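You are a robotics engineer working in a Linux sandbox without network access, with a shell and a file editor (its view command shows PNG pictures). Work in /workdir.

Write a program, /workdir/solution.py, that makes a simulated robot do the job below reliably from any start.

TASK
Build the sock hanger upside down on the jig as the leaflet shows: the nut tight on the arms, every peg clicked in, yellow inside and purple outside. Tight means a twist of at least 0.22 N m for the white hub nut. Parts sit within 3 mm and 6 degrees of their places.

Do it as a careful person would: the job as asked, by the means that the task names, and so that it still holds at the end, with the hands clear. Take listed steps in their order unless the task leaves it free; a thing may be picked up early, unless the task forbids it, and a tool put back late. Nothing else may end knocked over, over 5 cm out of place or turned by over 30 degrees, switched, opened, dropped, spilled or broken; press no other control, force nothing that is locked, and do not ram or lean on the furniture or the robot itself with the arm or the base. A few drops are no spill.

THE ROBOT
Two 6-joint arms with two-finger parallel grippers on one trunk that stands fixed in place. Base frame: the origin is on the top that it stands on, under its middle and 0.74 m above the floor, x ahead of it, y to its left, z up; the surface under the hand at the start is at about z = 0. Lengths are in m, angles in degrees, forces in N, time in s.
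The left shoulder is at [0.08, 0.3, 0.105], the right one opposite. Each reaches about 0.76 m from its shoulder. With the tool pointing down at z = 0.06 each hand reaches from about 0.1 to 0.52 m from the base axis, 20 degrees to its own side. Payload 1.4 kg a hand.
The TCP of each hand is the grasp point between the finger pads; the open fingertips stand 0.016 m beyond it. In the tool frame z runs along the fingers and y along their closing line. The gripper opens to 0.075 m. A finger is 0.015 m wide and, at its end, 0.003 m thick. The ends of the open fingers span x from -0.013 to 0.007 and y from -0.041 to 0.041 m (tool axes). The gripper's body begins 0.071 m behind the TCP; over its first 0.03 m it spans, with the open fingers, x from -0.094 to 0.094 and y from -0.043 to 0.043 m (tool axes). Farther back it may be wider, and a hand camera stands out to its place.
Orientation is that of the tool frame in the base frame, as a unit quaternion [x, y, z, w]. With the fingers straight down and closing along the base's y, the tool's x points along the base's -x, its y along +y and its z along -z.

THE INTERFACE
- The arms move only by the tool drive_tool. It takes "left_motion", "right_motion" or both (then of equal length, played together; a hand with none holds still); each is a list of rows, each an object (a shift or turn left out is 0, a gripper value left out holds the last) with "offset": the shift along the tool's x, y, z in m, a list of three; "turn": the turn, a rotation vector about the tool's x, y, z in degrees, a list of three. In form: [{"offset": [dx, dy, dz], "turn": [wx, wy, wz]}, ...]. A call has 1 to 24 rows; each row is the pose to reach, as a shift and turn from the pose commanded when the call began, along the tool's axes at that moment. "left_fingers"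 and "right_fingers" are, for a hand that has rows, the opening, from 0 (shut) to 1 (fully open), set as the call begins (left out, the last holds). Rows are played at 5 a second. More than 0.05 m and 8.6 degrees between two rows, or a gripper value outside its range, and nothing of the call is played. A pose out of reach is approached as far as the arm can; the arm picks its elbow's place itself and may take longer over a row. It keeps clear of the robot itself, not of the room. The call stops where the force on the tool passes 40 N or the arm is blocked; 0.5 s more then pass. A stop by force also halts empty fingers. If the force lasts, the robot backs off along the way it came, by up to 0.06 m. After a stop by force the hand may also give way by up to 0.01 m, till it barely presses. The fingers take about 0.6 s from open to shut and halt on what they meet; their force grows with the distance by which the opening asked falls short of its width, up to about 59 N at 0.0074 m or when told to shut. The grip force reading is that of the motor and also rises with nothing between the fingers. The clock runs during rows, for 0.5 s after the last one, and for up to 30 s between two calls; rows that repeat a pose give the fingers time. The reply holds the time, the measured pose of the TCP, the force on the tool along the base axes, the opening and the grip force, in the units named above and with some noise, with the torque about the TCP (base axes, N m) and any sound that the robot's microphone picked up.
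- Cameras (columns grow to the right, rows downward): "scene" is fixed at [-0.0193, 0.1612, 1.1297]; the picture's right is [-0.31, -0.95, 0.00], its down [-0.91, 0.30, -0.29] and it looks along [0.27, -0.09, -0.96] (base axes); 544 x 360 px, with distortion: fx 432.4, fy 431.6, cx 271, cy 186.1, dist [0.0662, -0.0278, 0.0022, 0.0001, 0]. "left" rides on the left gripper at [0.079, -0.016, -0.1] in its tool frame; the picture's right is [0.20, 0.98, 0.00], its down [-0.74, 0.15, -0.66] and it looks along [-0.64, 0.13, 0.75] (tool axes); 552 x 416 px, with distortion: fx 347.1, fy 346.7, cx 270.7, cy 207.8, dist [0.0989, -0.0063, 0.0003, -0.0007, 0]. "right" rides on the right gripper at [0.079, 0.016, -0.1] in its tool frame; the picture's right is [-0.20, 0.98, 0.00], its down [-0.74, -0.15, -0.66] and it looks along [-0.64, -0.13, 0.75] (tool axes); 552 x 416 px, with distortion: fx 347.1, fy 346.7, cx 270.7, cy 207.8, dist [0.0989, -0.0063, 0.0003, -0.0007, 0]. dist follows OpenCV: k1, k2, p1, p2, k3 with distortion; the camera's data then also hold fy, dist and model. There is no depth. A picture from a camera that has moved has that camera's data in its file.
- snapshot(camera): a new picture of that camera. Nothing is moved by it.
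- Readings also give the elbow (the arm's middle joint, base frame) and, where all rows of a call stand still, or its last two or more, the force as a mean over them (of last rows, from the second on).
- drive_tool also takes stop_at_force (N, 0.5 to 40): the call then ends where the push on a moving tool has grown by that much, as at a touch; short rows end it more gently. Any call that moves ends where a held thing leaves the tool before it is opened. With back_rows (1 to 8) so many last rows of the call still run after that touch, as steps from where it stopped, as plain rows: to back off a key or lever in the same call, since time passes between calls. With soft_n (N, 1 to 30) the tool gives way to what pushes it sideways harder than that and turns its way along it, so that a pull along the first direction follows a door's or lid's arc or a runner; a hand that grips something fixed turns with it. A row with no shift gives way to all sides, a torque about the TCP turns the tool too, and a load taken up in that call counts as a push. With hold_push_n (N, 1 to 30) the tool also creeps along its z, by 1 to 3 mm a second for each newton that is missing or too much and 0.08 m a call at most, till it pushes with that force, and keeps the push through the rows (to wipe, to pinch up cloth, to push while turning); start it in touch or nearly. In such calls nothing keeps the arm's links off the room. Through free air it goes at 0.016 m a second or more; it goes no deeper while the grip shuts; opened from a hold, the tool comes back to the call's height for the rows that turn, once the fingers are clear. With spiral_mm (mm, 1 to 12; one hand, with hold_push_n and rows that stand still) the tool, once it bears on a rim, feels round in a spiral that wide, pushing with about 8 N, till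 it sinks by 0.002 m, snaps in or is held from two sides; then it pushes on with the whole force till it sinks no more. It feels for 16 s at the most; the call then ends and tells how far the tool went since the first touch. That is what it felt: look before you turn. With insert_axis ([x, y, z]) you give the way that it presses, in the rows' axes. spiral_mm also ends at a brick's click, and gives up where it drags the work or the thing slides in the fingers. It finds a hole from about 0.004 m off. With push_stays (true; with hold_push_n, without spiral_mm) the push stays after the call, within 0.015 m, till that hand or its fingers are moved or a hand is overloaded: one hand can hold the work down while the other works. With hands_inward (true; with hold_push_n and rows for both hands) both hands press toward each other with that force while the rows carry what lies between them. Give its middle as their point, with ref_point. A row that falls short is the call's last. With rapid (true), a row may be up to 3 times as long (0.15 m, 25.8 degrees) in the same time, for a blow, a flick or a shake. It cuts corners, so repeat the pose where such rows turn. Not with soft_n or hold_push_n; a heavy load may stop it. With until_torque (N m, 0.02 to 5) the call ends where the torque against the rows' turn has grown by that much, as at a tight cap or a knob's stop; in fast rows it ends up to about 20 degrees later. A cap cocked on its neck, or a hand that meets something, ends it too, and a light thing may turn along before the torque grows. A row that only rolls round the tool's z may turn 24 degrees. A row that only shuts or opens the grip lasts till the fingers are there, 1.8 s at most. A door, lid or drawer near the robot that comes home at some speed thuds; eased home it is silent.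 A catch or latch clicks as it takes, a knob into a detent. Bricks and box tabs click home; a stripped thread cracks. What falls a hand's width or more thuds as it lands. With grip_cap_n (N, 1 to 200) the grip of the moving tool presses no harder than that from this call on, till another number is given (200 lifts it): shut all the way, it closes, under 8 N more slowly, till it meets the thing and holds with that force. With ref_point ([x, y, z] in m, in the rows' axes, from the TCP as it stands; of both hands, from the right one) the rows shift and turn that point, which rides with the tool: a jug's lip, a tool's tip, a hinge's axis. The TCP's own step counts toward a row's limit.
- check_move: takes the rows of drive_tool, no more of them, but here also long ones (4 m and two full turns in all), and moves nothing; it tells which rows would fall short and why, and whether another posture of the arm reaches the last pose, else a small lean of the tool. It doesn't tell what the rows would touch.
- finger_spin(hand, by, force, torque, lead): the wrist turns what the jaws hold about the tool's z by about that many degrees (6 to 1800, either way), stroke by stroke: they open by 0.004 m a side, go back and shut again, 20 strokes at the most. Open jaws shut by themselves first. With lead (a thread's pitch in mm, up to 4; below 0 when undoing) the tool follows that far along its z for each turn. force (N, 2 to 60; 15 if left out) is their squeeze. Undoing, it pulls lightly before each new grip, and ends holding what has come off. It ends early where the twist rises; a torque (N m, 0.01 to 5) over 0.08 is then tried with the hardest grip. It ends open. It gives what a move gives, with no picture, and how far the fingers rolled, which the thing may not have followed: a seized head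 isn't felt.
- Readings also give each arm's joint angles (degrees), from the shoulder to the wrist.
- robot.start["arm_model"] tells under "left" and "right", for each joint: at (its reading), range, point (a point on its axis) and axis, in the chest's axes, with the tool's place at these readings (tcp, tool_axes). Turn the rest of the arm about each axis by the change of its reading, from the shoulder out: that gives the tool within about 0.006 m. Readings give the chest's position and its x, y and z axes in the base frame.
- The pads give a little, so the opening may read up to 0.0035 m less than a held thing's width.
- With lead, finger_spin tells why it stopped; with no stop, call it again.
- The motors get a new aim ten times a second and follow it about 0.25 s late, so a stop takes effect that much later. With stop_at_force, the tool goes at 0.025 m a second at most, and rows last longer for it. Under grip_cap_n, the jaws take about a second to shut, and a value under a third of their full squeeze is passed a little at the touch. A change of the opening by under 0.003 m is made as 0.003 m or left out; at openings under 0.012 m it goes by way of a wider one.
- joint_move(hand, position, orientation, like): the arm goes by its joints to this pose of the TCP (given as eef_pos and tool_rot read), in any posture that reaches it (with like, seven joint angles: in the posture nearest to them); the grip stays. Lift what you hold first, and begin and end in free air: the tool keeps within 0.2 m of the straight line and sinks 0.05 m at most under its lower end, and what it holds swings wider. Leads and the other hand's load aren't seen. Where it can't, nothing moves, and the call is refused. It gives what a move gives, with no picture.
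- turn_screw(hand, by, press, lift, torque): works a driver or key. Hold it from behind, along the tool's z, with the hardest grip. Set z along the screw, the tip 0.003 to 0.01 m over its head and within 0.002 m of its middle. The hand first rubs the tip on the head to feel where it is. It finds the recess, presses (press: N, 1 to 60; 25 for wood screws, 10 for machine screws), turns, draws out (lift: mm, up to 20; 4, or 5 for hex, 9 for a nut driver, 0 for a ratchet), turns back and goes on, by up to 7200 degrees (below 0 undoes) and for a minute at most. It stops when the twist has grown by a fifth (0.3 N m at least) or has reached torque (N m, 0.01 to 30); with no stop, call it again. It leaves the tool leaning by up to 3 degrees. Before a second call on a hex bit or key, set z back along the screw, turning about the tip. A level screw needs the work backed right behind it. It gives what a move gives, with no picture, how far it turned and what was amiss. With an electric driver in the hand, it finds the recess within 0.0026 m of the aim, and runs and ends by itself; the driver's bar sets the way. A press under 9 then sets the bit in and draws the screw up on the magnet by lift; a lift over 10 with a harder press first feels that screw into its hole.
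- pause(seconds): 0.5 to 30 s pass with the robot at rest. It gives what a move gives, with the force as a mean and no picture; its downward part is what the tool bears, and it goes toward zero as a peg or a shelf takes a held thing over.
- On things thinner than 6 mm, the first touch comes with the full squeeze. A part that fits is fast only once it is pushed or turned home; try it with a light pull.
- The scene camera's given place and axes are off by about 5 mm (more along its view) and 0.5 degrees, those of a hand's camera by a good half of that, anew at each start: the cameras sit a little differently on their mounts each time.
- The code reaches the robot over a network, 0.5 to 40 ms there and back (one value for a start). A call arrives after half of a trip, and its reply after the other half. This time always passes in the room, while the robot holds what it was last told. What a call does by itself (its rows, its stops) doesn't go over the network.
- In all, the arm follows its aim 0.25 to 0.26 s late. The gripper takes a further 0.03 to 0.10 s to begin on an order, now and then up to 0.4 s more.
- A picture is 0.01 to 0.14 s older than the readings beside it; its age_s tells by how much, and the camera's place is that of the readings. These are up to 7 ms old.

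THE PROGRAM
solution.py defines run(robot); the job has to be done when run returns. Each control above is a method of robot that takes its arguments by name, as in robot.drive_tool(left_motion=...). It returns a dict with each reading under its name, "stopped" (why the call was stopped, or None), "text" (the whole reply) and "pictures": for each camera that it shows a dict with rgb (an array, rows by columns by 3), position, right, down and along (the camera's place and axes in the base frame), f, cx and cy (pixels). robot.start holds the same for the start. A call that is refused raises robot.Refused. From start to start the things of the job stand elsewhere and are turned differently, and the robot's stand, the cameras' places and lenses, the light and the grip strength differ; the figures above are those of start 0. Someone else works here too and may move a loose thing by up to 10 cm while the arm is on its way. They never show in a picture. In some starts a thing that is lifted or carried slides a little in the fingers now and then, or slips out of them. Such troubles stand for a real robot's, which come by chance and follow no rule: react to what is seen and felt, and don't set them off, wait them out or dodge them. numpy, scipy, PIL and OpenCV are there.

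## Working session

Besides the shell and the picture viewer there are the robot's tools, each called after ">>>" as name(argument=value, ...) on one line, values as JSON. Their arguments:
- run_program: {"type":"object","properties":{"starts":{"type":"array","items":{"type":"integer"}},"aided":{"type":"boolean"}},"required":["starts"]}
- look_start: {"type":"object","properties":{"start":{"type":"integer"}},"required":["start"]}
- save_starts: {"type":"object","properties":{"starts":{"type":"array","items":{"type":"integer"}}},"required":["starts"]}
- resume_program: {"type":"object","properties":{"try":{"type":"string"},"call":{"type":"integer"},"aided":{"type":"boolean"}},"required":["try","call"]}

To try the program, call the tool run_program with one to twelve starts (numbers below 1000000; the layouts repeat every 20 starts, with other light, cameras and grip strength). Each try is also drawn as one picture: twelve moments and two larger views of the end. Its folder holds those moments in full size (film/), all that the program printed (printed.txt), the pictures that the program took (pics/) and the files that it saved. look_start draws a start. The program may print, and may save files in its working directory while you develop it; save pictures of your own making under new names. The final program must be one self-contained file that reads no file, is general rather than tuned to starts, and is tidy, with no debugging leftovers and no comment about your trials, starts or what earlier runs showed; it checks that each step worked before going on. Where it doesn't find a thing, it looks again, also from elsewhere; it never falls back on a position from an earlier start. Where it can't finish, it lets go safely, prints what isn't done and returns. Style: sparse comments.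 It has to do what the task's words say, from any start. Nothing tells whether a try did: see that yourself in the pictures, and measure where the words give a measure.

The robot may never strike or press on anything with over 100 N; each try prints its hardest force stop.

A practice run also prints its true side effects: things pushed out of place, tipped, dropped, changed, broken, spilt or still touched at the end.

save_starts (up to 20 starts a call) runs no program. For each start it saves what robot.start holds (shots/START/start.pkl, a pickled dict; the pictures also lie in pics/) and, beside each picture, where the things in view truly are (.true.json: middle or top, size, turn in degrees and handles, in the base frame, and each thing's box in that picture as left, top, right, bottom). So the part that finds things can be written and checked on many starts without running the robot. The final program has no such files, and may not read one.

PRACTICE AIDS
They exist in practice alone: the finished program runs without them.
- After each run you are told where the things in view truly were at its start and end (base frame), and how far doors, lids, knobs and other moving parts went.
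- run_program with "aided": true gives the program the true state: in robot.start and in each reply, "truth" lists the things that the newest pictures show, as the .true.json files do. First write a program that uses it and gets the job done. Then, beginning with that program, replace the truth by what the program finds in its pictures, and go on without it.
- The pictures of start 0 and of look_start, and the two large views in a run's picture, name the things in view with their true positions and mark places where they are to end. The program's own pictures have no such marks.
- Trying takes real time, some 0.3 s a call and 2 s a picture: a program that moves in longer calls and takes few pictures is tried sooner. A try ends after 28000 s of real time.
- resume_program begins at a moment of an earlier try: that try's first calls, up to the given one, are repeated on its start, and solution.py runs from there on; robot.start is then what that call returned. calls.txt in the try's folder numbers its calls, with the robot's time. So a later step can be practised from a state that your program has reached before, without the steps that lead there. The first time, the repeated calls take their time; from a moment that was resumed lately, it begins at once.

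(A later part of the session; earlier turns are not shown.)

```bash
cd /workdir; cat src/plan.py src/look.py
```

```text
# ---------------------------------------------------------------- planning

Grasp = namedtuple("Grasp", "tool width cost entry opening", defaults=(None, None))
Move = namedtuple("Move", "hand grasp seat cost")

PAD = np.array([-0.003, 0.0, 0.006])
GAPE, LET_GO, STANDOFF, HOVER = 0.014, 0.01, 0.03, 0.012
REGRASP_COST = 3.0


class Seat(namedtuple("Seat", "holder local depth final")):
    """A place for a part, in the axes of the thing that takes it, and how deep it goes in."""

    @property
    def pose(self):
        return self.holder.pose @ self.local


def pinches(point, closing, inward, leans, width, cost=0.0, floor=-100.0):
    """Grasps at a point (mm), leaning about the closing line, with the fingers above a floor."""
    for lean, flip in itertools.product(leans, (1, -1)):
        z = about(closing, lean) @ inward
        T = frame(z, flip * np.cross(closing, z), np.divide(point, 1000)) @ pose(None, -PAD)
        lowest = apply(T, FINGER_RINGS[:2].reshape(-1, 3) / 1000)[:, 2].min()
        yield Grasp(shifted(T, UP * max(floor / 1000 - lowest, 0)), width / 1000, cost)


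def hub_grasps():
    for yaw in range(0, 180, 15):
        yield from pinches((0, 0, 28), direction(yaw), -UP, range(-70, 71, 10), 15.5, floor=15)
    for yaw in range(30, 360, 60):
        out = direction(yaw)
        yield from pinches(35 * out + 5.5 * UP, UP, -out, range(-45, 46, 15), 11.1, 0.3)
    for x in (-13, 0, 13):
        yield from pinches((x, 0, -13), direction(90), UP, range(-45, 46, 15), 12, 0.6)
    yield from pinches((14, 0, -42), direction(90), UP, range(-105, 106, 15), 5.5, 1.2)


def arm_grasps():
    leans = range(-50, 51, 10)
    for x in (40, 56, 76, 100):
        for grasp in pinches((x, 0, 0), direction(90), -UP, leans, 14, ((x - 48) / 40) ** 2, 2.5):
            yield grasp._replace(cost=grasp.cost + 0.6 * (grasp.tool[0, 0] > 0))
    for x, roll in itertools.product((5, 56), (0, 90, 180, 270)):
        over = spun(np.eye(4), (1, 0, 0), roll, (0, 0, ARM_HEIGHT / 2000))
        for grasp in pinches((x, 0, 0), direction(90), -UP, leans, 14.5, 2.0, 2.5):
            yield grasp._replace(tool=over @ grasp.tool)


def nut_grasps():
    for yaw in range(0, 180, 15):
        yield from pinches((0, 0, 0), direction(yaw), -UP, range(-70, 71, 10), 34.4, floor=6.5)
        yield from pinches((0, 0, 2), direction(yaw), UP, range(-90, 91, 15), 54, 1.0)


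def peg_grasps():
    yield from pinches((0, 0, 36), direction(90), -UP, range(-90, 91, 10), 11.8)
    yield from pinches((0, 0, 34), direction(0), -UP, range(-90, 91, 10), 14.5, 0.5)


@functools.lru_cache(maxsize=None)
def grasps_of(kind):
    def fits(grasp):
        jaws = hand_shape("left", math.ceil(grasp.width * 500 + 1) * 2)
        return jaws.clearance(apply(inv(grasp.tool), kind.shape.probes), 0.01) > 0

    make = {HUB: hub_grasps, ARM: arm_grasps, NUT: nut_grasps, PEG: peg_grasps}[kind]
    return [grasp._replace(entry=grasp.tool, opening=grasp.width + GAPE)
            for grasp in make() if fits(grasp)]


def awkwardness(hand, poses, depths, tools):
    """Cost of every grasp at every pose, infinite where the arm can't come, lift and leave."""
    tools = np.asarray(poses)[:, None] @ np.asarray(tools)
    costs = np.full(tools.shape[:2], np.inf, np.float32)
    low = np.array([(0.099, 0, -0.084, 1), (-0.099, 0.047, -0.059, 1), (-0.099, -0.047, -0.059, 1)])
    likely = (tools[..., 2, 2] < -0.3) & ((tools[..., 2, :] @ low.T).min(-1) > 0.002)
    tools, lifted, backed = tools[likely], tools[likely], tools[likely]
    lifted[:, 2, 3] += np.asarray(depths)[np.nonzero(likely)[0]] + HOVER
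    backed[:, :3, 3] -= STANDOFF * tools[:, :3, 2]
    q, room = hand.solve(np.array([tools, lifted, backed]))
    room, lean = room.min(0), np.degrees(np.arccos(-tools[:, 2, 2].clip(-1, 1)))
    strain = (lean / 35) ** 2 + ((q[0, :, 4] - 90) / 45) ** 2 + (q[0, :, 5] / 200) ** 2
    costs[likely] = np.where(room > 4, strain + 6 / room.clip(1), np.inf)
    return costs


class Planner:
    """Chooses hand, grasp and seat for a part, by way of rests on the table where needed."""

    def __init__(self, hands, part, shunned=()):
        self.part, self.world, self.shunned = part, hands[0].world, shunned
        self.held = part.parent in hands
        self.hands = [part.parent] if self.held else hands
        self.grasps = grasps_of(part.kind)
        if self.held:
            tool, width = inv(part.local), part.parent.posture.opening
            self.grasps = [Grasp(tool, width, 0.0, tool, width)]
        self.rooms = [Room(hand, [part]) for hand in self.hands]
        self.origin = Seat(part, np.eye(4), self.world.sunk(part), False)

    def workable(self, room, seat, grasp):
        tool, opening = seat.pose @ grasp.tool, grasp.width + LET_GO
        if seat is self.origin:
            tool, opening = seat.pose @ grasp.entry, grasp.opening
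        lifted = shifted(tool, UP * (seat.depth + HOVER))
        poses = [tool, lifted, *(shifted(tool, -d * tool[:3, 2]) for d in (STANDOFF / 2, STANDOFF))]
        margin = -0.001 if self.held else 0.0015
        return all(room.pose_clearance(T, opening, False) > margin for T in poses)

    def skewed(self, count=8000):
        """Grasps that come at the part askew, so that it turns into line as the fingers shut."""
        T, rng, shape = self.part.pose, self.world.rng, self.part.kind.shape
        plain = [grasp for grasp in self.grasps if (T @ grasp.tool)[2, 2] < -0.4]
        plain = [plain[k] for k in rng.integers(len(plain), size=count)]
        skews = rng.uniform(-1, 1, (count, 7)) * rng.uniform(0.1, 1, (count, 1)) ** 0.5
        grasps = []
        for grasp, (yaw, sway, lean, x, y, z, gape) in zip(plain, skews):
            tool = grasp.tool @ spun(np.eye(4), (0, 1, 0), 6 * lean, PAD)
            entry, pivot = T @ tool, apply(T @ tool, (0, 0, 0.01))
            entry = spun(entry, np.cross(entry[:3, 1], UP), 25 * sway, pivot)
            entry = spun(entry, UP, 50 * yaw, pivot)
            out = pose(None, (0.004 * x, 0, -0.005 * abs(z)))
            cost = grasp.cost / 2 + 2 + 2 * (yaw ** 2 + 2 * sway ** 2 + z ** 2)
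            grasps.append(Grasp(tool @ out, grasp.width, cost,
                                inv(T) @ entry @ out @ flat(0, 0.008 * y, 0, 0),
                                min(grasp.opening + 0.03 * abs(yaw) + 0.006 * gape, 0.075)))
        found = []
        for hand, room in zip(self.hands, self.rooms):
            costs = awkwardness(hand, [T], [self.origin.depth], [g.entry for g in grasps])[0]
            costs += [grasp.cost for grasp in grasps]
            usable = (grasps[k] for k in np.argsort(costs)[:min(np.isfinite(costs).sum(), 1500)]
                      if hand.shape(grasps[k].opening - 0.002).clearance(
                          apply(inv(grasps[k].entry), shape.probes), 0.01) > 0.002
                      and self.workable(room, self.origin, grasps[k]))
            found += itertools.islice(usable, 25)
        return found

    def plan(self, seats):
        """The next move on the cheapest way to one of the final seats, or None."""
        seats = [self.origin, *seats]
        final = np.array([seat.final for seat in seats])
        poses, depths = [seat.pose for seat in seats], [seat.depth for seat in seats]
        tools, _, _, entries, _ = zip(*self.grasps)
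        costs = np.array([np.vstack([awkwardness(hand, poses[:1], depths, entries),
                                     awkwardness(hand, poses[1:], depths[1:], tools)])
                          for hand in self.hands])
        costs[:, final] *= 1.5
        effort = np.array([[grasp.cost + 2 * sum(
            hand is other and gap(grasp.entry, bad.entry)[1] < 12 for other, bad in self.shunned)
            for grasp in self.grasps] for hand in self.hands], np.float32)[:, None]
        checked = set()
        if self.held:
            costs[:, 0], checked = 0, {(0, 0, 0)}
        for _ in range(400):
            left = np.where(final, 0, np.inf).astype(np.float32)
            for _ in range(3):
                onward = (costs + left[:, None]).min(1, keepdims=True) + effort
                left = np.minimum(left, (costs + onward).min((0, 2)) + REGRASP_COST)
                left[0] = np.inf
            totals = costs[:, :1] + effort + costs + left[:, None]
            h, s, g = np.unravel_index(totals.argmin(), totals.shape)
            if np.isinf(totals[h, s, g]):
                return None
            move = Move(self.hands[h], self.grasps[g], seats[s], totals[h, s, g])
            touches = [(h, 0, g), (h, s, g)]
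            while not final[s] and len(touches) < 10:
                totals, here = costs[:, s:s + 1] + effort + costs + left[:, None], s
                h, s, g = np.unravel_index(totals.argmin(), totals.shape)
                touches += [(h, here, g), (h, s, g)]
            if all(self._holds(touch, seats, costs, checked) for touch in touches):
                return move
        return None

    def _holds(self, touch, seats, costs, checked):
        """Check a grasp for collisions; if it fails, weed out more of those at the same seat."""
        h, s, g = touch
        others = [k for k in np.argsort(costs[h, s]) if (h, s, k) not in checked]
        for k in [g, *others[:len(seats) // 100]]:
            if (h, s, k) not in checked and np.isfinite(costs[h, s, k]):
                checked.add((h, s, k))
                if not self.workable(self.rooms[h], seats[s], self.grasps[k]):
                    costs[h, s, k] = np.inf
            if np.isfinite(costs[touch]):
                return True
        return False

    def rests(self):
        """Free places where the part can be put down to be taken anew."""
        world, kind, room = self.world, self.part.kind, self.rooms[0]
        yaws = range(0, 360, 30)
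        seats = [Seat(world.tray, flat(*np.divide(hole, 1000), yaw), STEM / 1000, False)
                 for hole in world.free_holes() if kind is PEG for yaw in yaws]
        radius = kind.shape.radius + 0.02
        column = Shape([lathe([(1000 * radius, 3), (1000 * radius, 100)], n=10)], step=2)
        marks = [hand.foot for hand in (self.hands[0], self.hands[0].other)]
        marks += [thing.centre for thing in world.present()] + world.former_places
        table = cv2.convexHull(np.float32(marks)[:, :2].copy())
        tops = np.array([world.support(SPOTS + radius * direction(yaw)) for yaw in yaws])
        near = np.linalg.norm(SPOTS[:, None] - marks[:2], axis=2).min(1) < 0.48
        level = (SPOTS + np.outer(tops[0], UP))[near & (tops.std(0) < 1e-6)]
        spots = []
        for spot in world.rng.permutation(level):
            if (cv2.pointPolygonTest(table, tuple(spot[:2]), True) > -0.03
                    and all(np.linalg.norm(spot - other) > 0.07 for other in spots)
                    and room.clearance(column, pose(None, spot)) > 0):
                spots.append(spot)
        back = inv(world.jig.pose)
        return seats + [Seat(world.jig, back @ flat(*spot, yaw) @ rest, 0.0, False)
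                        for spot in spots for rest in kind.steady
                        for yaw in (yaws[:1] if kind is NUT and rest[2, 2] > 0.9 else yaws)]

    def best(self, goals):
        move = self.plan(goals)
        if move is None or move.cost > REGRASP_COST + 5:
            seats = goals + self.rests()
            move = self.plan(seats) or move
            if not self.held and (move is None or len(self.shunned) > 1):
                self.grasps = self.grasps + self.skewed()
                move = self.plan(seats) or move
        return move


def next_pair(hands, parts, places):
    """Match parts to places, and return the match for the place that is hardest to reach."""
    world, grasps = hands[0].world, grasps_of(parts[0].kind)
    tools = [grasp.tool for grasp in grasps]
    picks = np.array([awkwardness(hand, [part.pose for part in parts],
                                  [world.sunk(part) for part in parts], tools) for hand in hands])
    picks += [grasp.cost for grasp in grasps]
    puts = np.array([[awkwardness(hand, [seat.pose for seat in place],
                                  [seat.depth for seat in place], tools).min(0)
                      for place in places] for hand in hands])
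    hardness = puts.min((0, 2)).clip(0, 20)
    apart = picks.min((0, 2)).clip(0, 20)[:, None] + hardness + REGRASP_COST
    costs = np.minimum((picks[:, :, None] + puts[:, None]).min((0, 3)), apart)
    costs += 0.01 * np.outer(picks.min((0, 2)).clip(0, 20), hardness)
    p, s = max(zip(*linear_sum_assignment(costs)), key=lambda pair: hardness[pair[1]])
    return parts[p], places[s]


# ------------------------------------------------------------ looking about

# Azimuth towards the middle, radius, height, lean and roll of the tool.
SWEEP = [(0, 0.24, 0.2, 25, 0), (35, 0.24, 0.2, 25, 0), (65, 0.24, 0.2, 25, 0),
         (65, 0.2, 0.16, 5, 20), (65, 0.18, 0.16, 3, -85), (35, 0.24, 0.16, 5, -30),
         (10, 0.24, 0.16, 5, 60), (-20, 0.24, 0.16, 5, 0), (-35, 0.24, 0.2, 25, 0),
         (-70, 0.22, 0.18, 15, 0), (-65, 0.18, 0.16, 3, 85)]
NEARLY_SHUT = 0.004


class Lookout:
    """Moves the hand cameras to where things can be found and measured."""

    def __init__(self, world, hands):
        self.world, self.hands, self.gazes = world, hands, []

    def survey(self):
        world = self.world
        views = [View(hand.robot.start["pictures"][hand.side], hand) for hand in self.hands]
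        for hand in self.hands:
            hand.slide(shifted(spun(hand.pose, (0, 1, 0), -12, hand.pose[:3, 3]), (-0.03, 0, 0.05)))
            hand.resync()
        for offset in (0, 12, -12):
            for hand, (azimuth, radius, z, lean, roll) in itertools.product(self.hands, SWEEP):
                yaw = -(azimuth + offset) * SIDE[hand.side]
                T = downward(hand.foot + radius * direction(yaw) + z * UP, yaw, lean)
                hand.travel(inverse(hand.side, T @ flat(0, 0, 0, roll * SIDE[hand.side]))[0],
                            NEARLY_SHUT)
                views.append(hand.picture())
            world.survey(sorted(views, key=lambda view: view.hand.side))
            DEV.pop('fits', None)  # DEV
            if world.jig.known and world.tray.known and world.leaflet.known:
                return
            views = views[:2]
        raise Setback("the jig, the tray or the leaflet was not found")

    def look(self, hand):
        view = hand.picture()
        self.world.update(view)
        note("look", view)  # DEV
        return view

    def viewpoints(self, hand, spot):
        """Tool poses that have the spot in view ahead of the fingertips, with their cost."""
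        yaw = heading(spot - hand.foot)
        eye, ray = hand.camera.local[:3, 3], hand.camera.local[:3, :3] @ unit((0, -0.36, 1))
        turns = np.array([
            about(direction(yaw + 90), -lean) @ about(direction(yaw), sway)
            @ downward(spot, yaw + roll)[:3, :3] for lean in range(-30, 76, 15)
            for sway in range(-40, 41, 20) for roll in (-100, -50, 0, 50, 100)])
        before = [gaze for aim, gaze in self.gazes[-6:] if np.linalg.norm(aim - spot) < 0.05]
        stale = sum(np.exp(-np.square(turns @ ray - gaze @ ray).sum(1) / 0.15)
                    + 0.6 * np.exp(-np.square(turns - gaze).sum((1, 2)) / 2) for gaze in before)
        lowest = 0.06 if self.world.hub.known and self.world.block.known else 0.125
        for distance in (0.2, 0.25, 0.31, 0.38, 0.46):
            tools = np.array([pose(R, spot - R @ (eye + distance * ray)) for R in turns])
            q, room = hand.solve(tools)
            costs = 10 * distance + stale + 2 * (turns @ ray)[:, 2]
            costs += np.linalg.norm((q - hand.posture.joints) * LEVERS, axis=1)
            costs += 4 * np.linalg.norm(spot - hand.foot)
            for k in np.flatnonzero((room > 5) & (tools[:, 2, 3] > lowest)):
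                yield costs[k], hand, tools[k]

    def look_at(self, spot, thing=None, hands=None):
        hands = hands or self.hands
        rooms = {hand: Room(hand) for hand in hands}
        others = [t for t in self.world.present() if t is not thing and t.parent not in hands]
        marks = spot + ring(0, 0, 0, 0.012, 4)
        options = sorted((option for hand in hands for option in self.viewpoints(hand, spot)),
                         key=lambda option: option[0])
        usable = []
        for cost, hand, T in options:
            if len(usable) > 2 and cost > min(option[0] for option in usable):
                break
            shown = hand.sees(T, marks) & ~screened((T @ hand.camera.local)[:3, 3], marks, others)
            if rooms[hand].pose_clearance(T) > 0.015:
                usable.append((cost + 3 * (1 - shown.mean()), hand, T))
        for _, hand, T in sorted(usable, key=lambda option: option[0])[:3]:
            self.gazes.append((spot, T[:3, :3]))
            with contextlib.suppress(Setback):
                hand.travel(T, None if hand.load else NEARLY_SHUT)
                return self.look(hand)
        return None

    def search(self, parts, looks):
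        tried = []
        for _ in range(looks):
            missing = [part for part in parts if not part.known]
            if missing:
                tried.append(self.world.likely_spot(missing[0], tried))
                note("search", missing[0], tried[-1])  # DEV
                self.look_at(tried[-1])

    def calibrate(self):
        """Show each hand a well-known thing from several sides."""
        world = self.world
        marks = [thing for thing in (*world.arms, *world.pegs) if thing.seen_in]
        for hand in self.hands:
            def handiness(mark):
                company = sum(np.linalg.norm(mark.centre - other.centre) < 0.15 for other in marks)
                return 0.02 * min(company, 4) - abs(np.linalg.norm(mark.centre - hand.foot) - 0.36)

            mark = max([*marks, world.jig], key=handiness)
            for _ in range(5):
                self.look_at(mark.top, mark, [hand])
```

```bash
cd /workdir; cat src/task.py; cat dev/rec.py dev/mk.sh dev/tr.sh dev/sv.py dev/off.py dev/res.py dev/ed.py dev/ih.py dev/par.sh
```

```text
# ----------------------------------------------------------------- the job

GRIP_PLAY = spread(0.6, 0.3, 0.6, 1, 2, 1)
SEAT_PLAY = {HUB: spread(0.4, 0.4, 0.1, 0.2, 0.2, 1), ARM: spread(0.4, 0.4, 0.1, 0.4, 0.2, 1.5),
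             NUT: spread(0.3, 0.3, 3, 1, 1, 1), PEG: spread(0.3, 0.3, 0.2, 1, 1, 3)}
PECKS = [0.001 * r * direction(137.5 * k) for k, r in enumerate((0, 0, 1, 1.2, 1.5, 1.8, 2.1, 2.4))]
NUT_START, PITCH = 0.038, 0.003
FULL_GRIP, LIGHT_GRIP = 200, 6


class Builder:
    def __init__(self, robot):
        self.world = World(Belief())
        self.hands = left, right = [Hand(robot, self.world, side) for side in SIDE]
        left.other, right.other = right, left
        self.lookout = Lookout(self.world, self.hands)
        self.look = self.lookout.look

    def sight(self, thing, hands=None, spot=None):
        """Measure a thing from close by."""
        for _ in range(3):
            aim = (thing.centre + thing.top) / 2 if spot is None else spot
            view = self.lookout.look_at(aim, thing, hands)
            if not thing.known:
                raise Stale(f"the {thing} has gone")
            if view and thing.seen_in is view:
                return True
        return False

    def pick(self, part, hand, grasp):
        world, planned = self.world, part.pose

        def tool(back):
            if not part.known or (np.array(gap(part.pose, planned)) > (0.008, 6)).any():
                raise Stale(f"the {part} lies otherwise than thought")
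            return part.pose @ grasp.entry @ pose(None, (0, 0, -back))

        if not (part.parent or self.sight(part, [hand])):
            world.lose(part)
        hand.travel(tool(STANDOFF), grasp.opening)
        self.look(hand)
        hand.settle(tool(0.018), 0.0015)
        self.look(hand)
        goal, rise = tool(0), world.sunk(part) + HOVER
        try:
            hand.slide(goal, 0.005)
            hand.settle(goal, 0.002)
            if gap(hand.pose, goal)[0] > 0.004:
                raise Setback(f"the fingers did not get round the {part}")
            hand.set_fingers(grasp.width + 0.004)
            width = hand.set_fingers(0.0, rows=4, grip_cap_n=FULL_GRIP)
            note("gripped", part, width, grasp.width, gap(hand.pose, goal))  # DEV
            if not -0.004 < width - grasp.width < 0.002:
                raise Setback(f"the grip on the {part} failed")
        except Setback:
            hand.set_fingers(grasp.opening)
            part.unsettle(4)
            hand.slide(goal @ pose(None, (0, 0, -STANDOFF)))
            raise
        world.former_places.append(part.centre)
        part.hand_to(hand)
        part.loosen(GRIP_PLAY, hand.pose)
        if grasp.entry is not grasp.tool:
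            part.put(hand.pose @ inv(grasp.tool), SLIP, hand.pose, hand)
        hand.load, part.mounted = part, False
        hand.slide(shifted(hand.pose, UP * rise), 0.005)
        self.look(hand)

    def set_down(self, part, hand, seat):
        def tool(height):
            return shifted(seat.pose, aside + height * UP) @ inv(part.local)

        def miss():
            return part.pose[:3, 3] - seat.pose[:3, 3]

        aside = PECKS[0]
        hand.travel(tool(seat.depth + HOVER))
        self.look(hand)
        for aside in PECKS:
            hand.slide(tool(seat.depth + 0.005))
            self.look(hand)
            hand.settle(tool(seat.depth + 0.003))
            note("above", miss() * 1000)  # DEV
            hand.slide(tool(0), 0.003)
            if not seat.depth:
                break
            hand.push(tool(0), part.pose[:3, 3], [1, 2, 3, 3, 3, 3, 3, 2, 1, 1], shake=1.0)
            self.look(hand)
            note("down", miss() * 1000)  # DEV
            if miss()[2] < (0.0055 if part.kind is PEG else 0.003):
                break
            hand.slide(shifted(hand.pose, UP * 0.004))
        else:
            hand.slide(tool(seat.depth + HOVER))
            raise Setback(f"the {part} does not go in")
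        if part.kind is PEG and seat.final:
            self.click(hand, tool(0), seat)
        if part.kind is NUT and seat.final:
            self.swing(hand, -self.leeway(hand, hand.pose, -1))
        self.release(hand, seat.holder)
        note("seated", part, miss() * 1000, gap(seat.pose, part.pose)[1])  # DEV
        if seat.depth:
            part.put(seat.pose, SEAT_PLAY[part.kind], parent=seat.holder)
            part.mounted = seat.final
        else:
            part.lay(seat.pose, 5, 6)

    def click(self, hand, T, seat):
        for force in (6, 10, 15, 20, 25, 30):
            hand.push(T, seat.pose[:3, 3], [force] * 2)
            note("press", force, (hand.load.pose - seat.pose)[:3, 3] * 1000)  # DEV
        hand.push(T, seat.pose[:3, 3], [20, 10, 3, 1, 1])
        self.look(hand)
        note("down", (hand.load.pose - seat.pose)[:3, 3] * 1000)  # DEV

    def release(self, hand, holder):
        part, hand.load = hand.load, None
        part.hand_to(holder)
        part.loosen(spread(1, 1, 1, 2, 2, 2))
        part.mounted = True
        hand.set_fingers(hand.posture.opening + LET_GO)
        hand.slide(hand.pose @ pose(None, (0, 0, -STANDOFF)), 0.006)
        self.look(hand)
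        part.mounted = False

    def about_stud(self, T, deg):
        hub = self.world.hub.pose
        return shifted(spun(T, hub[:3, 2], deg, hub[:3, 3]), UP * PITCH * min(deg, 0) / 360)

    def leeway(self, hand, T, sense):
        """How many degrees the tool can swing from T about the stud."""
        room = Room(hand, [self.world.nut, self.world.hub])
        for deg in range(0, 220, 10):
            U = self.about_stud(T, sense * (deg + 10))
            if hand.solve(U)[1] < 5 or room.pose_clearance(U, 0.046, False) < 0.002:
                return deg
        return 220

    def swing(self, hand, deg, start=None, push=1.5, **options):
        start = hand.pose if start is None else start
        poses = [self.about_stud(start, a) for a in np.linspace(0, deg, int(abs(deg) / 7) + 2)[1:]]
        return hand.push(poses, self.world.nut.centre, [push] * len(poses), **options)

    def stroke_plan(self):
        """The hand, start pose and sweep of the longest turning stroke."""
        hub, options = self.world.hub.pose, []
        height = (inv(hub) @ self.world.nut.pose)[2, 3]
        yaws = np.arange(360, -360, -10)
        for hand, lean in itertools.product(self.hands, range(-40, 41, 10)):
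            grasp = next(pinches((0, 0, 0), direction(90), -UP, [lean], 34.4, floor=8))
            tools = np.array([hub @ flat(0, 0, height, yaw) @ grasp.tool for yaw in yaws])
            fine = (hand.solve(tools)[1] > 6) & (hand.solve(tools @ flat(0, 0, -STANDOFF, 0))[1] > 2)
            for k in np.flatnonzero(fine[1:37] & ~fine[:36]) + 1:
                sweep = self.leeway(hand, tools[k], -1)
                options.append((sweep - 2 * abs(lean), hand, tools[k], sweep))
        return max(options, key=lambda option: option[0])[1:]

    def screw(self):
        nut, hub = self.world.nut, self.world.hub
        hand, start, sweep = self.stroke_plan()
        grip = inv(nut.pose) @ start
        hand.travel(start @ flat(0, 0, -STANDOFF, 0), 0.046)
        self.look(hand)
        for _ in range(20):
            hand.slide(nut.pose @ grip, 0.005)
            hand.settle(nut.pose @ grip, 0.001)
            hand.set_fingers(0.0, rows=4, grip_cap_n=LIGHT_GRIP)
            self.swing(hand, -sweep, nut.pose @ grip)
            torque = hand.reply[f"{hand.side}_moment"]
            hand.set_fingers(0.046)
            self.swing(hand, sweep, self.about_stud(nut.pose @ grip, -sweep), 0)
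            nut.loosen(spread(0.1, 0.1, 2, 0, 0, 0))
            self.look(hand)
            note("stroke", sweep, torque, (inv(hub.pose) @ nut.pose)[:3, 3] * 1000)  # DEV
            if (inv(hub.pose) @ nut.pose)[2, 3] < 0.0165:
                break

    def install(self, part, seats, shunned):
        """Bring a part to one of the seats, putting it down on the way as often as needed."""
        for _ in range(8):
            self.lookout.search([part], 8)
            if not part.known:
                raise Setback(f"the {part} was not found")
            move = Planner(self.hands, part, shunned).best(seats)
            if move is None:
                raise Setback(f"the {part} can't be reached")
            note("move", part, move)  # DEV
            try:
                if move.hand.load:
                    self.set_down(part, move.hand, move.seat)
                else:
                    self.pick(part, move.hand, move.grasp)
            except Stale as stale:
                note("stale", stale)  # DEV
            except Setback:
                shunned.append((move.hand, move.grasp))
                raise
            if part.mounted:
                return

    def fill(self, parts, places):
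        """Fill each place, a list of equally good seats, with one of the parts."""
        shunned, failures = {part: [] for part in parts}, 0
        while True:
            free = [part for part in parts if not part.mounted]
            empty = [place for place in places if not any(
                part.mounted and gap(part.pose, place[0].pose)[0] < 0.01 for part in parts)]
            if not free:
                return
            try:
                self.lookout.search(free, 6)
                free = [hand.load for hand in self.hands if hand.load] or [
                    part for part in free if part.known]
                if not free:
                    raise Setback(f"the {parts[0]} was not found")
                part, seats = next_pair(self.hands, free, empty)
                self.install(part, seats, shunned[part])
            except Setback as setback:
                note("setback", setback)  # DEV
                failures += 1
                if failures > 2:
                    raise

    def build(self):
        world = self.world
        self.lookout.survey()
        self.lookout.calibrate()
        top = JIG_TOP / 1000
        self.fill([world.hub], [[Seat(world.jig, flat(0, 0, top, yaw), 0.058, True)
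                                 for yaw in (0, 180)]])
        self.fill(world.arms, [
            [Seat(world.hub, flat(*direction(yaw) * PIN_RADIUS / 1000, yaw), 0.009, True)]
            for yaw in range(0, 360, 60)])
        self.fill([world.nut], [[Seat(world.hub, flat(0, 0, NUT_START, yaw), 0.003, True)
                                 for yaw in range(0, 360, 15)]])
        note("mark")  # DEV
        if world.nut.local[2, 3] > 0.0165:
            self.screw()
        for colour, x in PEG_HOLES.items():
            self.fill([peg for peg in world.pegs if peg.colour == colour], [
                [Seat(arm, flat(x / 1000, 0, ARM_HEIGHT / 1000, yaw), STEM / 1000, True)
                 for yaw in (0, 180)] for arm in world.arms])


def run(robot):
    builder = Builder(robot)
    DEV["builder"] = builder  # DEV
    builder.build()


# ---- DEV recorder
import pickle, time, sys, traceback, zlib
np.set_printoptions(precision=2, suppress=True, linewidth=200)
LOG = []; TXT = []; DEV = {}
def say(*a):
    TXT.append(f"[{len(LOG)-1}] " + ' '.join(str(x) if not isinstance(x, float) else f'{x:.4g}' for x in a))
def note(kind, *a):
    if kind == 'fit':
        v, t, fit, share, doubt, x = a
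        DEV.setdefault('fits', []).append(f"{str(t)[:3]}{'*' if t is getattr(v.hand,'load',0) else ''} {fit.score*100:.0f} s{share*100:.0f} r{doubt:.0f} x{x:.0f}")
    elif kind == 'play':
        h, trouble = a; r = h.reply; s = h.side
        LOG[-1]['cmd'] = h.command; LOG[-1]['q'] = h.posture.joints
        extra = {k: v for k, v in r.items() if not k.startswith(('left_', 'right_', 'chest')) and 'joints allow' not in k and k not in ('clock', 'text', 'pictures', 'stopped', 'truth')}
        say('  ', s[0], r['clock'], 'tcp', h.pose[:3, 3] * 1e3, 'lag', (forward(s, h.command)[:3, 3] - r[s + '_eef_pos']) * 1e3, 'F', r.get(s + '_mean force', r[s + '_ft_force']), 'M', r[s + '_moment'], 'w', r[s + '_gripper_width'], r[s + '_grip_force'], trouble or '', extra or '')
    elif kind == 'look':
        v = a[0]; w = v.hand.world; b = inv(v.camera)
        LOG[-1]['state'] = dict(cam=v.camera, tool=v.hand.pose, opening=v.posture.opening, things={k: t.pose for k, t in enumerate(w.things) if t.known}, hands=[(h.errors.copy(), h.parent.local, h.camera.local) for h in sorted((v.hand, v.hand.other), key=lambda h: h.side)])
        f = DEV.pop('fits', []); pg = [x for x in f if x[:4] in ('yel ', 'pur ')]; ok = [x for x in pg if int(x.split()[1]) > 60 and int(x.split('x')[-1]) < 20]
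        say('  look', '|'.join(x for x in f if x not in ok)[-420:], f'+{len(ok)}pegs')
    elif kind == 'move':
        dump(); p, m = a; say('PUT ' if m.hand.load else 'PICK', p, p.centre, m.hand.side, 'cost', float(m.cost), 'w', m.grasp.width, 'at', apply(m.grasp.tool, PAD) * 1e3, 'lean', round(angle((p.pose @ m.grasp.tool)[:3, 2], -UP)), round(angle((m.seat.pose @ m.grasp.tool)[:3, 2], -UP)), 'to', m.seat.pose[:3, 3], 'tilt', round(angle(p.pose[:3, 2], UP)), round(angle(m.seat.pose[:3, 2], UP)), m.seat.final, 'cpu', round(time.process_time()))
    elif kind == 'mark':
        dump(); say('MARK')
    elif kind == 'settle':
        TXT[-1] += f' settle {a[0]}'
    elif kind == 'setback':
        dump(); say('SETBACK', a[0], [f.name for f in traceback.extract_tb(a[0].__traceback__)][1:])
    elif kind == 'found':
        say('  found', a[1], a[1].centre)
    else:
        say(kind, *a)
ATTRS = 'local errors posture command exact mounted clearest share last_place'.split()
def dump():
    b = DEV['builder']; w = b.world; N = w.belief.nodes; ix = lambda n: None if n is None else N.index(n)
    LOG[-1]['dump'] = zlib.compress(pickle.dumps(dict(cov=w.belief.cov, former=w.former_places, traces={k: np.float16(v) for k, v in w.traces.items()}, nodes=[({a: tuple(getattr(n, a)) if a == 'posture' else getattr(n, a) for a in ATTRS if hasattr(n, a)}, ix(n.parent), ix(getattr(n, 'load', None))) for n in N])))
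def undump(b, blob):
    D = pickle.loads(zlib.decompress(blob)); w = b.world; N = w.belief.nodes; w.former_places = D['former']; w.traces = {k: np.float64(v) for k, v in D['traces'].items()}
    for n, (A, p, l) in zip(N, D['nodes']):
        for a, v in A.items(): setattr(n, a, Posture(*v) if a == 'posture' else v)
        n.parent = None if p is None else N[p]
        if l is not None: n.load = N[l]
    for h in b.hands: h.take(h.posture)
    w.belief.cov = D['cov']
RESUME = None
if RESUME:
    Lookout.survey = lambda s: undump(DEV['builder'], __import__('base64').b64decode(RESUME)); Lookout.calibrate = lambda s: None
class Rec:
    def __init__(s, robot):
        s.robot = robot; s.start = robot.start; s.Refused = robot.Refused
        LOG.append(dict(call='start', r=s.pack(robot.start)))
    def pack(s, r):
        r = dict(r); r['pictures'] = {k: dict(p, rgb=cv2.imencode('.png', p['rgb'])[1]) for k, p in (r.get('pictures') or {}).items()}
        return r
    def __getattr__(s, name):
        def f(**kw):
            try: r = getattr(s.robot, name)(**kw)
            except s.Refused as e:
                LOG.append(dict(call=name, kw=kw, refused=str(e))); say('REFUSED', e); raise
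            LOG.append(dict(call=name, kw=kw, r=s.pack(r)))
            if len(LOG) % 20 == 0: open('trace.txt', 'w').write('\n'.join(TXT) + '\n')
            return r
        return f
_run = run
def run(robot):
    t0 = time.process_time()
    try: _run(Rec(robot))
    except BaseException as e: say(traceback.format_exc()); print('EXC', repr(e), [f.name for f in traceback.extract_tb(e.__traceback__)][-3:])
    print('cpu', round(time.process_time() - t0))
    pickle.dump(LOG, open('log.pkl', 'wb')); open('trace.txt', 'w').write('\n'.join(TXT) + '\n')
#!/bin/bash
# mk.sh [extra files]: dev build
cd /workdir; cat src/{kin,shape,models,vision,world,motion,plan,look}.py "$@" dev/rec.py > solution.py; python3 -B -c "import solution"
#!/bin/bash
# tr.sh start [from to] : trace; without range only the headlines
d=$(ls -d /workdir/runs/*_start$1 | tail -1)
if [ -z "$2" ]; then grep -vE '^\[[0-9]+\]   ' $d/trace.txt | grep -vE '^ |^Trace|^$' | cut -c1-200
else awk -F'[][]' -v a=$2 -v b=$3 '$2>=a && $2<=b' $d/trace.txt | cut -c1-${W:-210}; fi | sed -E 's/np.float(64|32)//g; s/([0-9]\.[0-9]{4})[0-9]+/\1/g; s/ +/ /g'
# sv.py run k|a-b ... [raw] [z=x0,y0,x1,y1] [c=cols] [s=scale]: overlays of snapshots
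from off import *
A=sys.argv[1:]; O=dict(a.split('=') for a in A if '=' in a); ims=[]; L=loadlog(A[0]); ks=[]
for a in A[1:]:
    if a[0]=='@': L=loadlog(a[1:])
    elif a[0].isdigit(): lo,hi=(a.split('-')*2)[:2]; ks+=[(L,k) for k in range(int(lo),min(int(hi)+1,len(L))) if L[k]['call']=='snapshot']
z=[int(x) for x in O.get('z','0,0,552,416').split(',')]; c=int(O.get('c',min(len(ks),3 if len(ks)<7 else 4 if len(ks)<17 else 5))); s=float(O.get('s',min(1650/c,900)/(z[2]-z[0])))
for L,k in ks:
    w,h,v=restore(L,k)
    im=draw(w,v,s,h.parts[2:] if 'raw' in A else None)[int(z[1]*s):int(z[3]*s),int(z[0]*s):int(z[2]*s)].copy()
    ims.append(cv2.putText(im,f'{k}{h.side[0]}',(5,22),0,.7,(0,255,255),2))
mos(ims,'/workdir/v/a.png',c)
# offline helpers on the real sources
from common import *
import json
NOTES=[]
def note(*a): NOTES.append(a)
DEV={}
load_src([n for n in 'kin shape models vision world motion plan look task'.split() if os.path.exists(f'/workdir/src/{n}.py')],globals())
def draw(w,view,scale=1.0,things=None):
    im=cv2.resize(np.uint8(view.image.clip(0,255))[...,::-1],None,fx=scale,fy=scale,interpolation=cv2.INTER_CUBIC)
    for t in (things or w.present()+view.hand.parts[:2]):
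        e=w.edges(view,t,t.pose)
        for u in view.project(apply(t.pose,e.points)): cv2.circle(im,tuple((((u+.5)*scale-.5)*16).astype(int).tolist()),13,(0,0,255),-1,cv2.LINE_AA,4)
    return im
def truths(L):
    tr={}
    for e in L:
        for t in (e.get('truth') or e['r'].get('truth') or []): tr[(t['name'],tuple(t['centre']))]=t
    return list(tr.values())
def load_views(path,tags=None):
    L=pickle.load(open(path,'rb')); b=Belief(); H={h:Linkage(b,h) for h in SIDE}; w=World(b); H['left'].other,H['right'].other=H['right'],H['left']; views=[]; NOTES.clear()
    for e in L:
        for h in H: H[h].read(e['r'])
        if e['kind']=='start': views+=[View(e['r']['pictures'][h],H[h]) for h in H]
        if e['kind']=='snap' and (not tags or e['tag'] in tags): views.append(View(e['pic'],H[e['h']]))
    views.sort(key=lambda v:v.hand.side); return L,H,w,views
def table_frame(st):
    tr=json.load(open(f'/workdir/shots/{st%20}/pics/000_scene.true.json'))['things']
    p0=[t for t in tr if 'yellow' in t['name']][0]; c=p0['centre'][:2] if st%20!=5 else (.177,-.14)
    return flat(*c,0,p0['yaw']+90)@flat(0.048,-0.075,0,0)
def shownotes(views,start=0,skip=()):
    last=None
    for n in NOTES[start:]:
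        if n[0] in('fit','found') and str(n[2])[-3:] not in skip:
            if n[1] is not last: print('\n',views.index(n[1]),end=': '); last=n[1]
            print(f"{str(n[2])[:3]} {n[3].score*100:.0f} r{n[5]:.0f} x{n[6]:.0f}" if n[0]=='fit' else 'NEW',end='|')
    print()
def rundir(a):
    a=str(a)
    return sorted(glob.glob(f'/workdir/runs/*{a.split(":")[0]}_start{a.split(":")[1]}' if ':' in a else f'/workdir/runs/*_start{a}'))[-1]
def loadlog(a): return pickle.load(open(rundir(a)+'/log.pkl','rb'))
class FakeRobot:
    Refused=KeyError
    def __init__(s,r): s.start=r
def unpack(p): return dict(p,rgb=cv2.imdecode(p['rgb'],1))
def restore(L,k):
    """world, hand and view as they were after snapshot k"""
    e=L[k]; side=e['kw']['camera']; r=next(x['r'] for x in L[k::-1] if 'r' in x and 'clock' in x['r'] and side+'_eef_pos' in x['r'])
    w=World(Belief()); H=[Hand(FakeRobot(r),w,s) for s in SIDE]; H[0].other,H[1].other=H[1],H[0]; h=H[side=='right']; st=e.get('state')
    if st:
        w.belief.cov*=1e-4
        if 'hands' in st:
            for g,(er,pl,cl) in zip(H,st['hands']): g.errors=er.copy(); g.parent.local=pl; g.camera.local=cl; g.correct(np.zeros(24))
        h.parent.local=st['tool']@inv(h.local); h.camera.local=inv(st['tool'])@st['cam']
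        for i,T in st['things'].items(): w.things[i].put(T,spread(.5,.5,.5,.5,.5,.5))
    return w,h,View(unpack(e['r']['pictures'][side]),h)
def synth(st):
    """world of a layout from the truth and the offline survey"""
    D=pickle.load(open(f'/workdir/worlds/{st}.pkl','rb')); r=pickle.load(open(f'/workdir/shots/{st}/start.pkl','rb'))
    w=World(Belief()); H=[Hand(FakeRobot(r),w,s) for s in SIDE]; H[0].other,H[1].other=H[1],H[0]; B=table_frame(st)
    for k,T in D['things'].items(): w.things[k].put(T,spread(.5,.5,.5,.5,.5,.5))
    w.block.lay(B@flat(.17,.07,0,-90),1,1)
    tr=json.load(open(f'/workdir/shots/{st}/pics/000_scene.true.json'))['things']+D['truth']; A={}
    for t in tr:
        if t['name']=='hanger arm': A.setdefault((t['yaw'],round(t['centre'][0]*4),round(t['centre'][1]*4)),t)
        if 'nut' in t['name']: w.nut.lay(flat(*t['centre'][:2],0,0),1,1)
    for t in A.values():
        m=[a for a in w.arms if not a.known]
        if m and all(np.linalg.norm(a.centre-t['centre'])>.03 and abs(wrap(heading(a.pose[:3,0])-t['yaw']))>1.5 for a in w.arms if a.known): m[0].lay(flat(*t['centre'][:2],0,t['yaw'])@ARM.rests[0],1,1)
    t=[t for t in tr if t['name']=='hanger hub'][0]
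    if not w.hub.known or st==13:
        R=HUB.rests[0 if t['centre'][2]<.035 else 2]; w.hub.lay(flat(*t['centre'][:2],0,t['yaw'])@R,1,1)
    return w,H
def topmap(w,s=700,extra=()):
    im=np.full((int(1.0*s),int(1.3*s),3),255,np.uint8); px=lambda p:np.int32(np.stack([(.75-p[...,1])*s,(.92-p[...,0])*s],-1))
    for y in (-.3,.3):
        for r in (.042,.4,.5,.6,.7): cv2.circle(im,px(np.array([.06,y])).tolist(),int(r*s),(200,200,200),1)
    for sh,T in [(t.kind.shape,t.pose) for t in w.present()]+list(extra):
        for so in sh.solids: cv2.polylines(im,[cv2.convexHull(px(apply(T,so.reshape(-1,3))))],True,(0,0,0),1)
    return im
def builder(L,k):
    """the Builder as dumped after call k"""
    import zlib; src=open('/workdir/dev/rec.py').read(); g=dict(globals(),zlib=zlib); exec(src[src.index('def undump'):src.index('RESUME = ')],g)
    r=next(x['r'] for x in L[k::-1] if 'r' in x and 'left_eef_pos' in x['r']); b=Builder(FakeRobot(r)); g['undump'](b,L[k]['dump']); return b
# res.py start call: put that dump into the built solution.py for resume_program
from off import *
import base64
L=loadlog(sys.argv[1]); s=open('/workdir/solution.py').read()
open('/workdir/solution.py','w').write(s.replace('RESUME = None','RESUME = '+repr(base64.b64encode(L[int(sys.argv[2])]['dump'])))); print(rundir(sys.argv[1]))
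def ed(path,*pairs):
    path='/workdir/src/'+path+'.py' if '/' not in path else path
    s=open(path).read()
    for a,b in zip(pairs[::2],pairs[1::2]):
        if isinstance(a,tuple):
            assert s.count(a[0])==1,(s.count(a[0]),a[0]); i=s.index(a[0]); j=s.index(a[1],i+1) if a[1] else len(s); s=s[:i]+b+s[j:]
        else:
            assert s.count(a)==1,(s.count(a),a); s=s.replace(a,b)
    open(path,'w').write(s)
# ih.py start a b: believed vs true place of the things that move
from off import *
L=loadlog(sys.argv[1]); last={}
for k in range(int(sys.argv[2]),int(sys.argv[3])+1):
    e=L[k]
    if 'state' not in e: continue
    w,h,v=restore(L,k); o=[]
    for t in w.parts:
        if t.known and np.linalg.norm(t.centre-h.pose[:3,3])<.06:
            c=[x for x in e['r'].get('truth',[]) if x['name'].endswith(t.kind.name)]
            if c: c=min(c,key=lambda x:np.linalg.norm(x['centre']-t.centre)); o+=[str(t),(t.centre-c['centre'])*1e3,'size',np.array(c['size'])*1e3,'tilt',round(angle(t.pose[:3,2],UP),1)]
    print(k,*o)
#!/bin/bash
# par.sh script args... : one process per arg, two at a time
s=$1; shift; export OMP_NUM_THREADS=1 OPENBLAS_NUM_THREADS=1; printf '%s\n' "$@" | xargs -P2 -n1 python3 $s | sort -s -n -k1,1
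```

```bash
cd /workdir; ls runs | tail -5; dev/tr.sh 2 | head -40; W=230 dev/tr.sh 2 108 146 | grep -E 'look|slip|down|above'
```

```text
013_start2
013_start5
014_start5
015_start5
016_start2
[50] tray 0.7145
[50] leaflet 12.1 5.86
[59] gone arm 0.0073
[72] PICK hub [ 0.5 -0.25 0.06] right cost 2.036 w 0.0155 at [ 0. 0. 28.] lean 20 20 to [ 0.39 -0. 0.07] tilt 0 0 True cpu 33
[76] stale the hub lies otherwise than thought
[76] PICK hub [ 0.5 -0.24 0.06] right cost 2.041 w 0.0155 at [ 0. 0. 28.] lean 20 20 to [ 0.39 -0. 0.07] tilt 0 0 True cpu 33
[86] gripped hub 0.0146 0.0155 ((0.0006), 0.1488)
[88] PUT hub [ 0.49 -0.25 0.12] right cost 1.224 w 0.0146 at [-0.06 0.17 27.19] lean 20 20 to [ 0.39 -0. 0.07] tilt 0 0 True cpu 34
[96] above [-0.18 -0.67 59.44]
[99] down [-0.01 -0.5 1.1 ]
[102] seated hub [ 0. -0.17 1.27] 0.1049
[102] PICK arm [0.22 0.01 0.01] right cost 2.899 w 0.014 at [76. 0. 14.95] lean 20 20 to [ 0.39 -0.02 0.07] tilt 0 0 True cpu 35
[112] gripped arm 0.0132 0.014 ((0.0008), 0.0813)
[114] PUT arm [0.22 0.01 0.02] right cost 1.264 w 0.0132 at [77.44 -0.18 15.01] lean 20 20 to [ 0.39 -0.02 0.07] tilt 0 0 True cpu 35
[116] slip 0.4966 0.8033 [ 1.67 0.87 -11.83 8.65 -108.72 -8.82]
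[122] above [-0.96 -0.84 10.35]
[125] down [-0.44 -0.48 -0.65]
[128] seated arm [-0.56 0.17 -0.67] 0.3446
[128] PICK arm [0.25 0.25 0.01] right cost 2.303 w 0.014 at [40. 0. 15.67] lean 30 30 to [0.41 0.01 0.07] tilt 0 0 True cpu 37
[138] gripped arm 0.0133 0.014 ((0.0004), 0.1535)
[140] PUT arm [0.25 0.25 0.02] right cost 1.349 w 0.0133 at [39.14 0.02 15.16] lean 30 30 to [0.41 0.01 0.07] tilt 1 0 True cpu 38
[142] slip 0.3236 0.6737 [ -0.31 0.34 1.85 -4.22 79.36 -13.39]
[144] slip 0.546 0.7045 [ 8.73 -4.33 -2.45 -226.08 -2.61 0.14]
[148] above [ 2.06 -0.81 10.7 ]
[151] down [ 3.01 -0.38 4.7 ]
[158] above [ 2. 0.32 12.84]
[161] down [3.09 1.21 5.33]
[168] above [ 2.28 -0.26 11.95]
[171] down [ 3.16 -0.22 4.55]
[178] above [ 1.89 0.6 11.87]
[181] down [2.75 2.14 5.71]
[188] above [ 1.53 0.68 12.27]
[191] down [2.32 2.03 5.61]
[198] above [ 2.6 -1.26 10.49]
[201] down [ 4.23 -0.93 4.3 ]
[208] above [ 0.71 2.06 11.11]
[211] down [1.75 3.52 5.87]
[218] above [ 2.54 -1.32 12.15]
[221] down [ 3.24 -0.6 4.4 ]
[223] SETBACK the arm does not go in ['install', 'set_down']
[108] look arm 84 s98 r3 x3|arm 79 s100 r3 x1|arm 67 s52 r2 x1 +0pegs
[114] look arm 83 s89 r4 x1|arm* 85 s66 r12 x8|arm 81 s34 r2 x1|arm 66 s79 r2 x1 +0pegs
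[116] slip 0.4966 0.8033 [ 1.67 0.87 -11.83 8.65 -108.72 -8.82]
[116] look jig 95 s42 r5 x12|arm* 81 s69 r21 x0|hub 56 s35 r4 x4 +0pegs
[118] look jig 92 s43 r5 x2|arm* 78 s69 r3 x0|hub 57 s32 r3 x1 +0pegs
[122] above [-0.96 -0.84 10.35]
[125] look jig 92 s47 r4 x8|arm* 83 s62 r3 x3|hub 51 s29 r3 x2 +0pegs
[125] down [-0.44 -0.48 -0.65]
[128] look jig 94 s51 r4 x1|arm 82 s96 r21 x0|hub 52 s44 r3 x0 +0pegs
[130] look arm 96 s92 r5 x6|arm 96 s61 r3 x0|arm 91 s100 r4 x2|arm 88 s80 r3 x1|arm 94 s67 r2 x0 +0pegs
[132] look arm 82 s100 r6 x4|arm 96 s28 r3 x3|arm 83 s74 r2 x0 +0pegs
[134] look arm 75 s100 r4 x64|arm 97 s36 r5 x27|arm 82 s71 r3 x2|arm 76 s100 r10 x1 +0pegs
[140] look arm* 71 s75 r13 x2|arm 97 s31 r4 x42|arm 75 s100 r4 x16|arm 98 s34 r8 x1 +0pegs
[142] slip 0.3236 0.6737 [ -0.31 0.34 1.85 -4.22 79.36 -13.39]
[142] look arm* 68 s68 r22 x0|arm 92 s83 r5 x18|hub 66 s33 r7 x11|arm* 68 s68 r22 x0 +0pegs
[144] slip 0.546 0.7045 [ 8.73 -4.33 -2.45 -226.08 -2.61 0.14]
[144] look arm 89 s51 r4 x15|hub 63 s43 r6 x14 +0pegs
```

```bash
cd /workdir/dev; python3 sv.py 2 114 116 118 140 142 144
```

```text
(no output)
```

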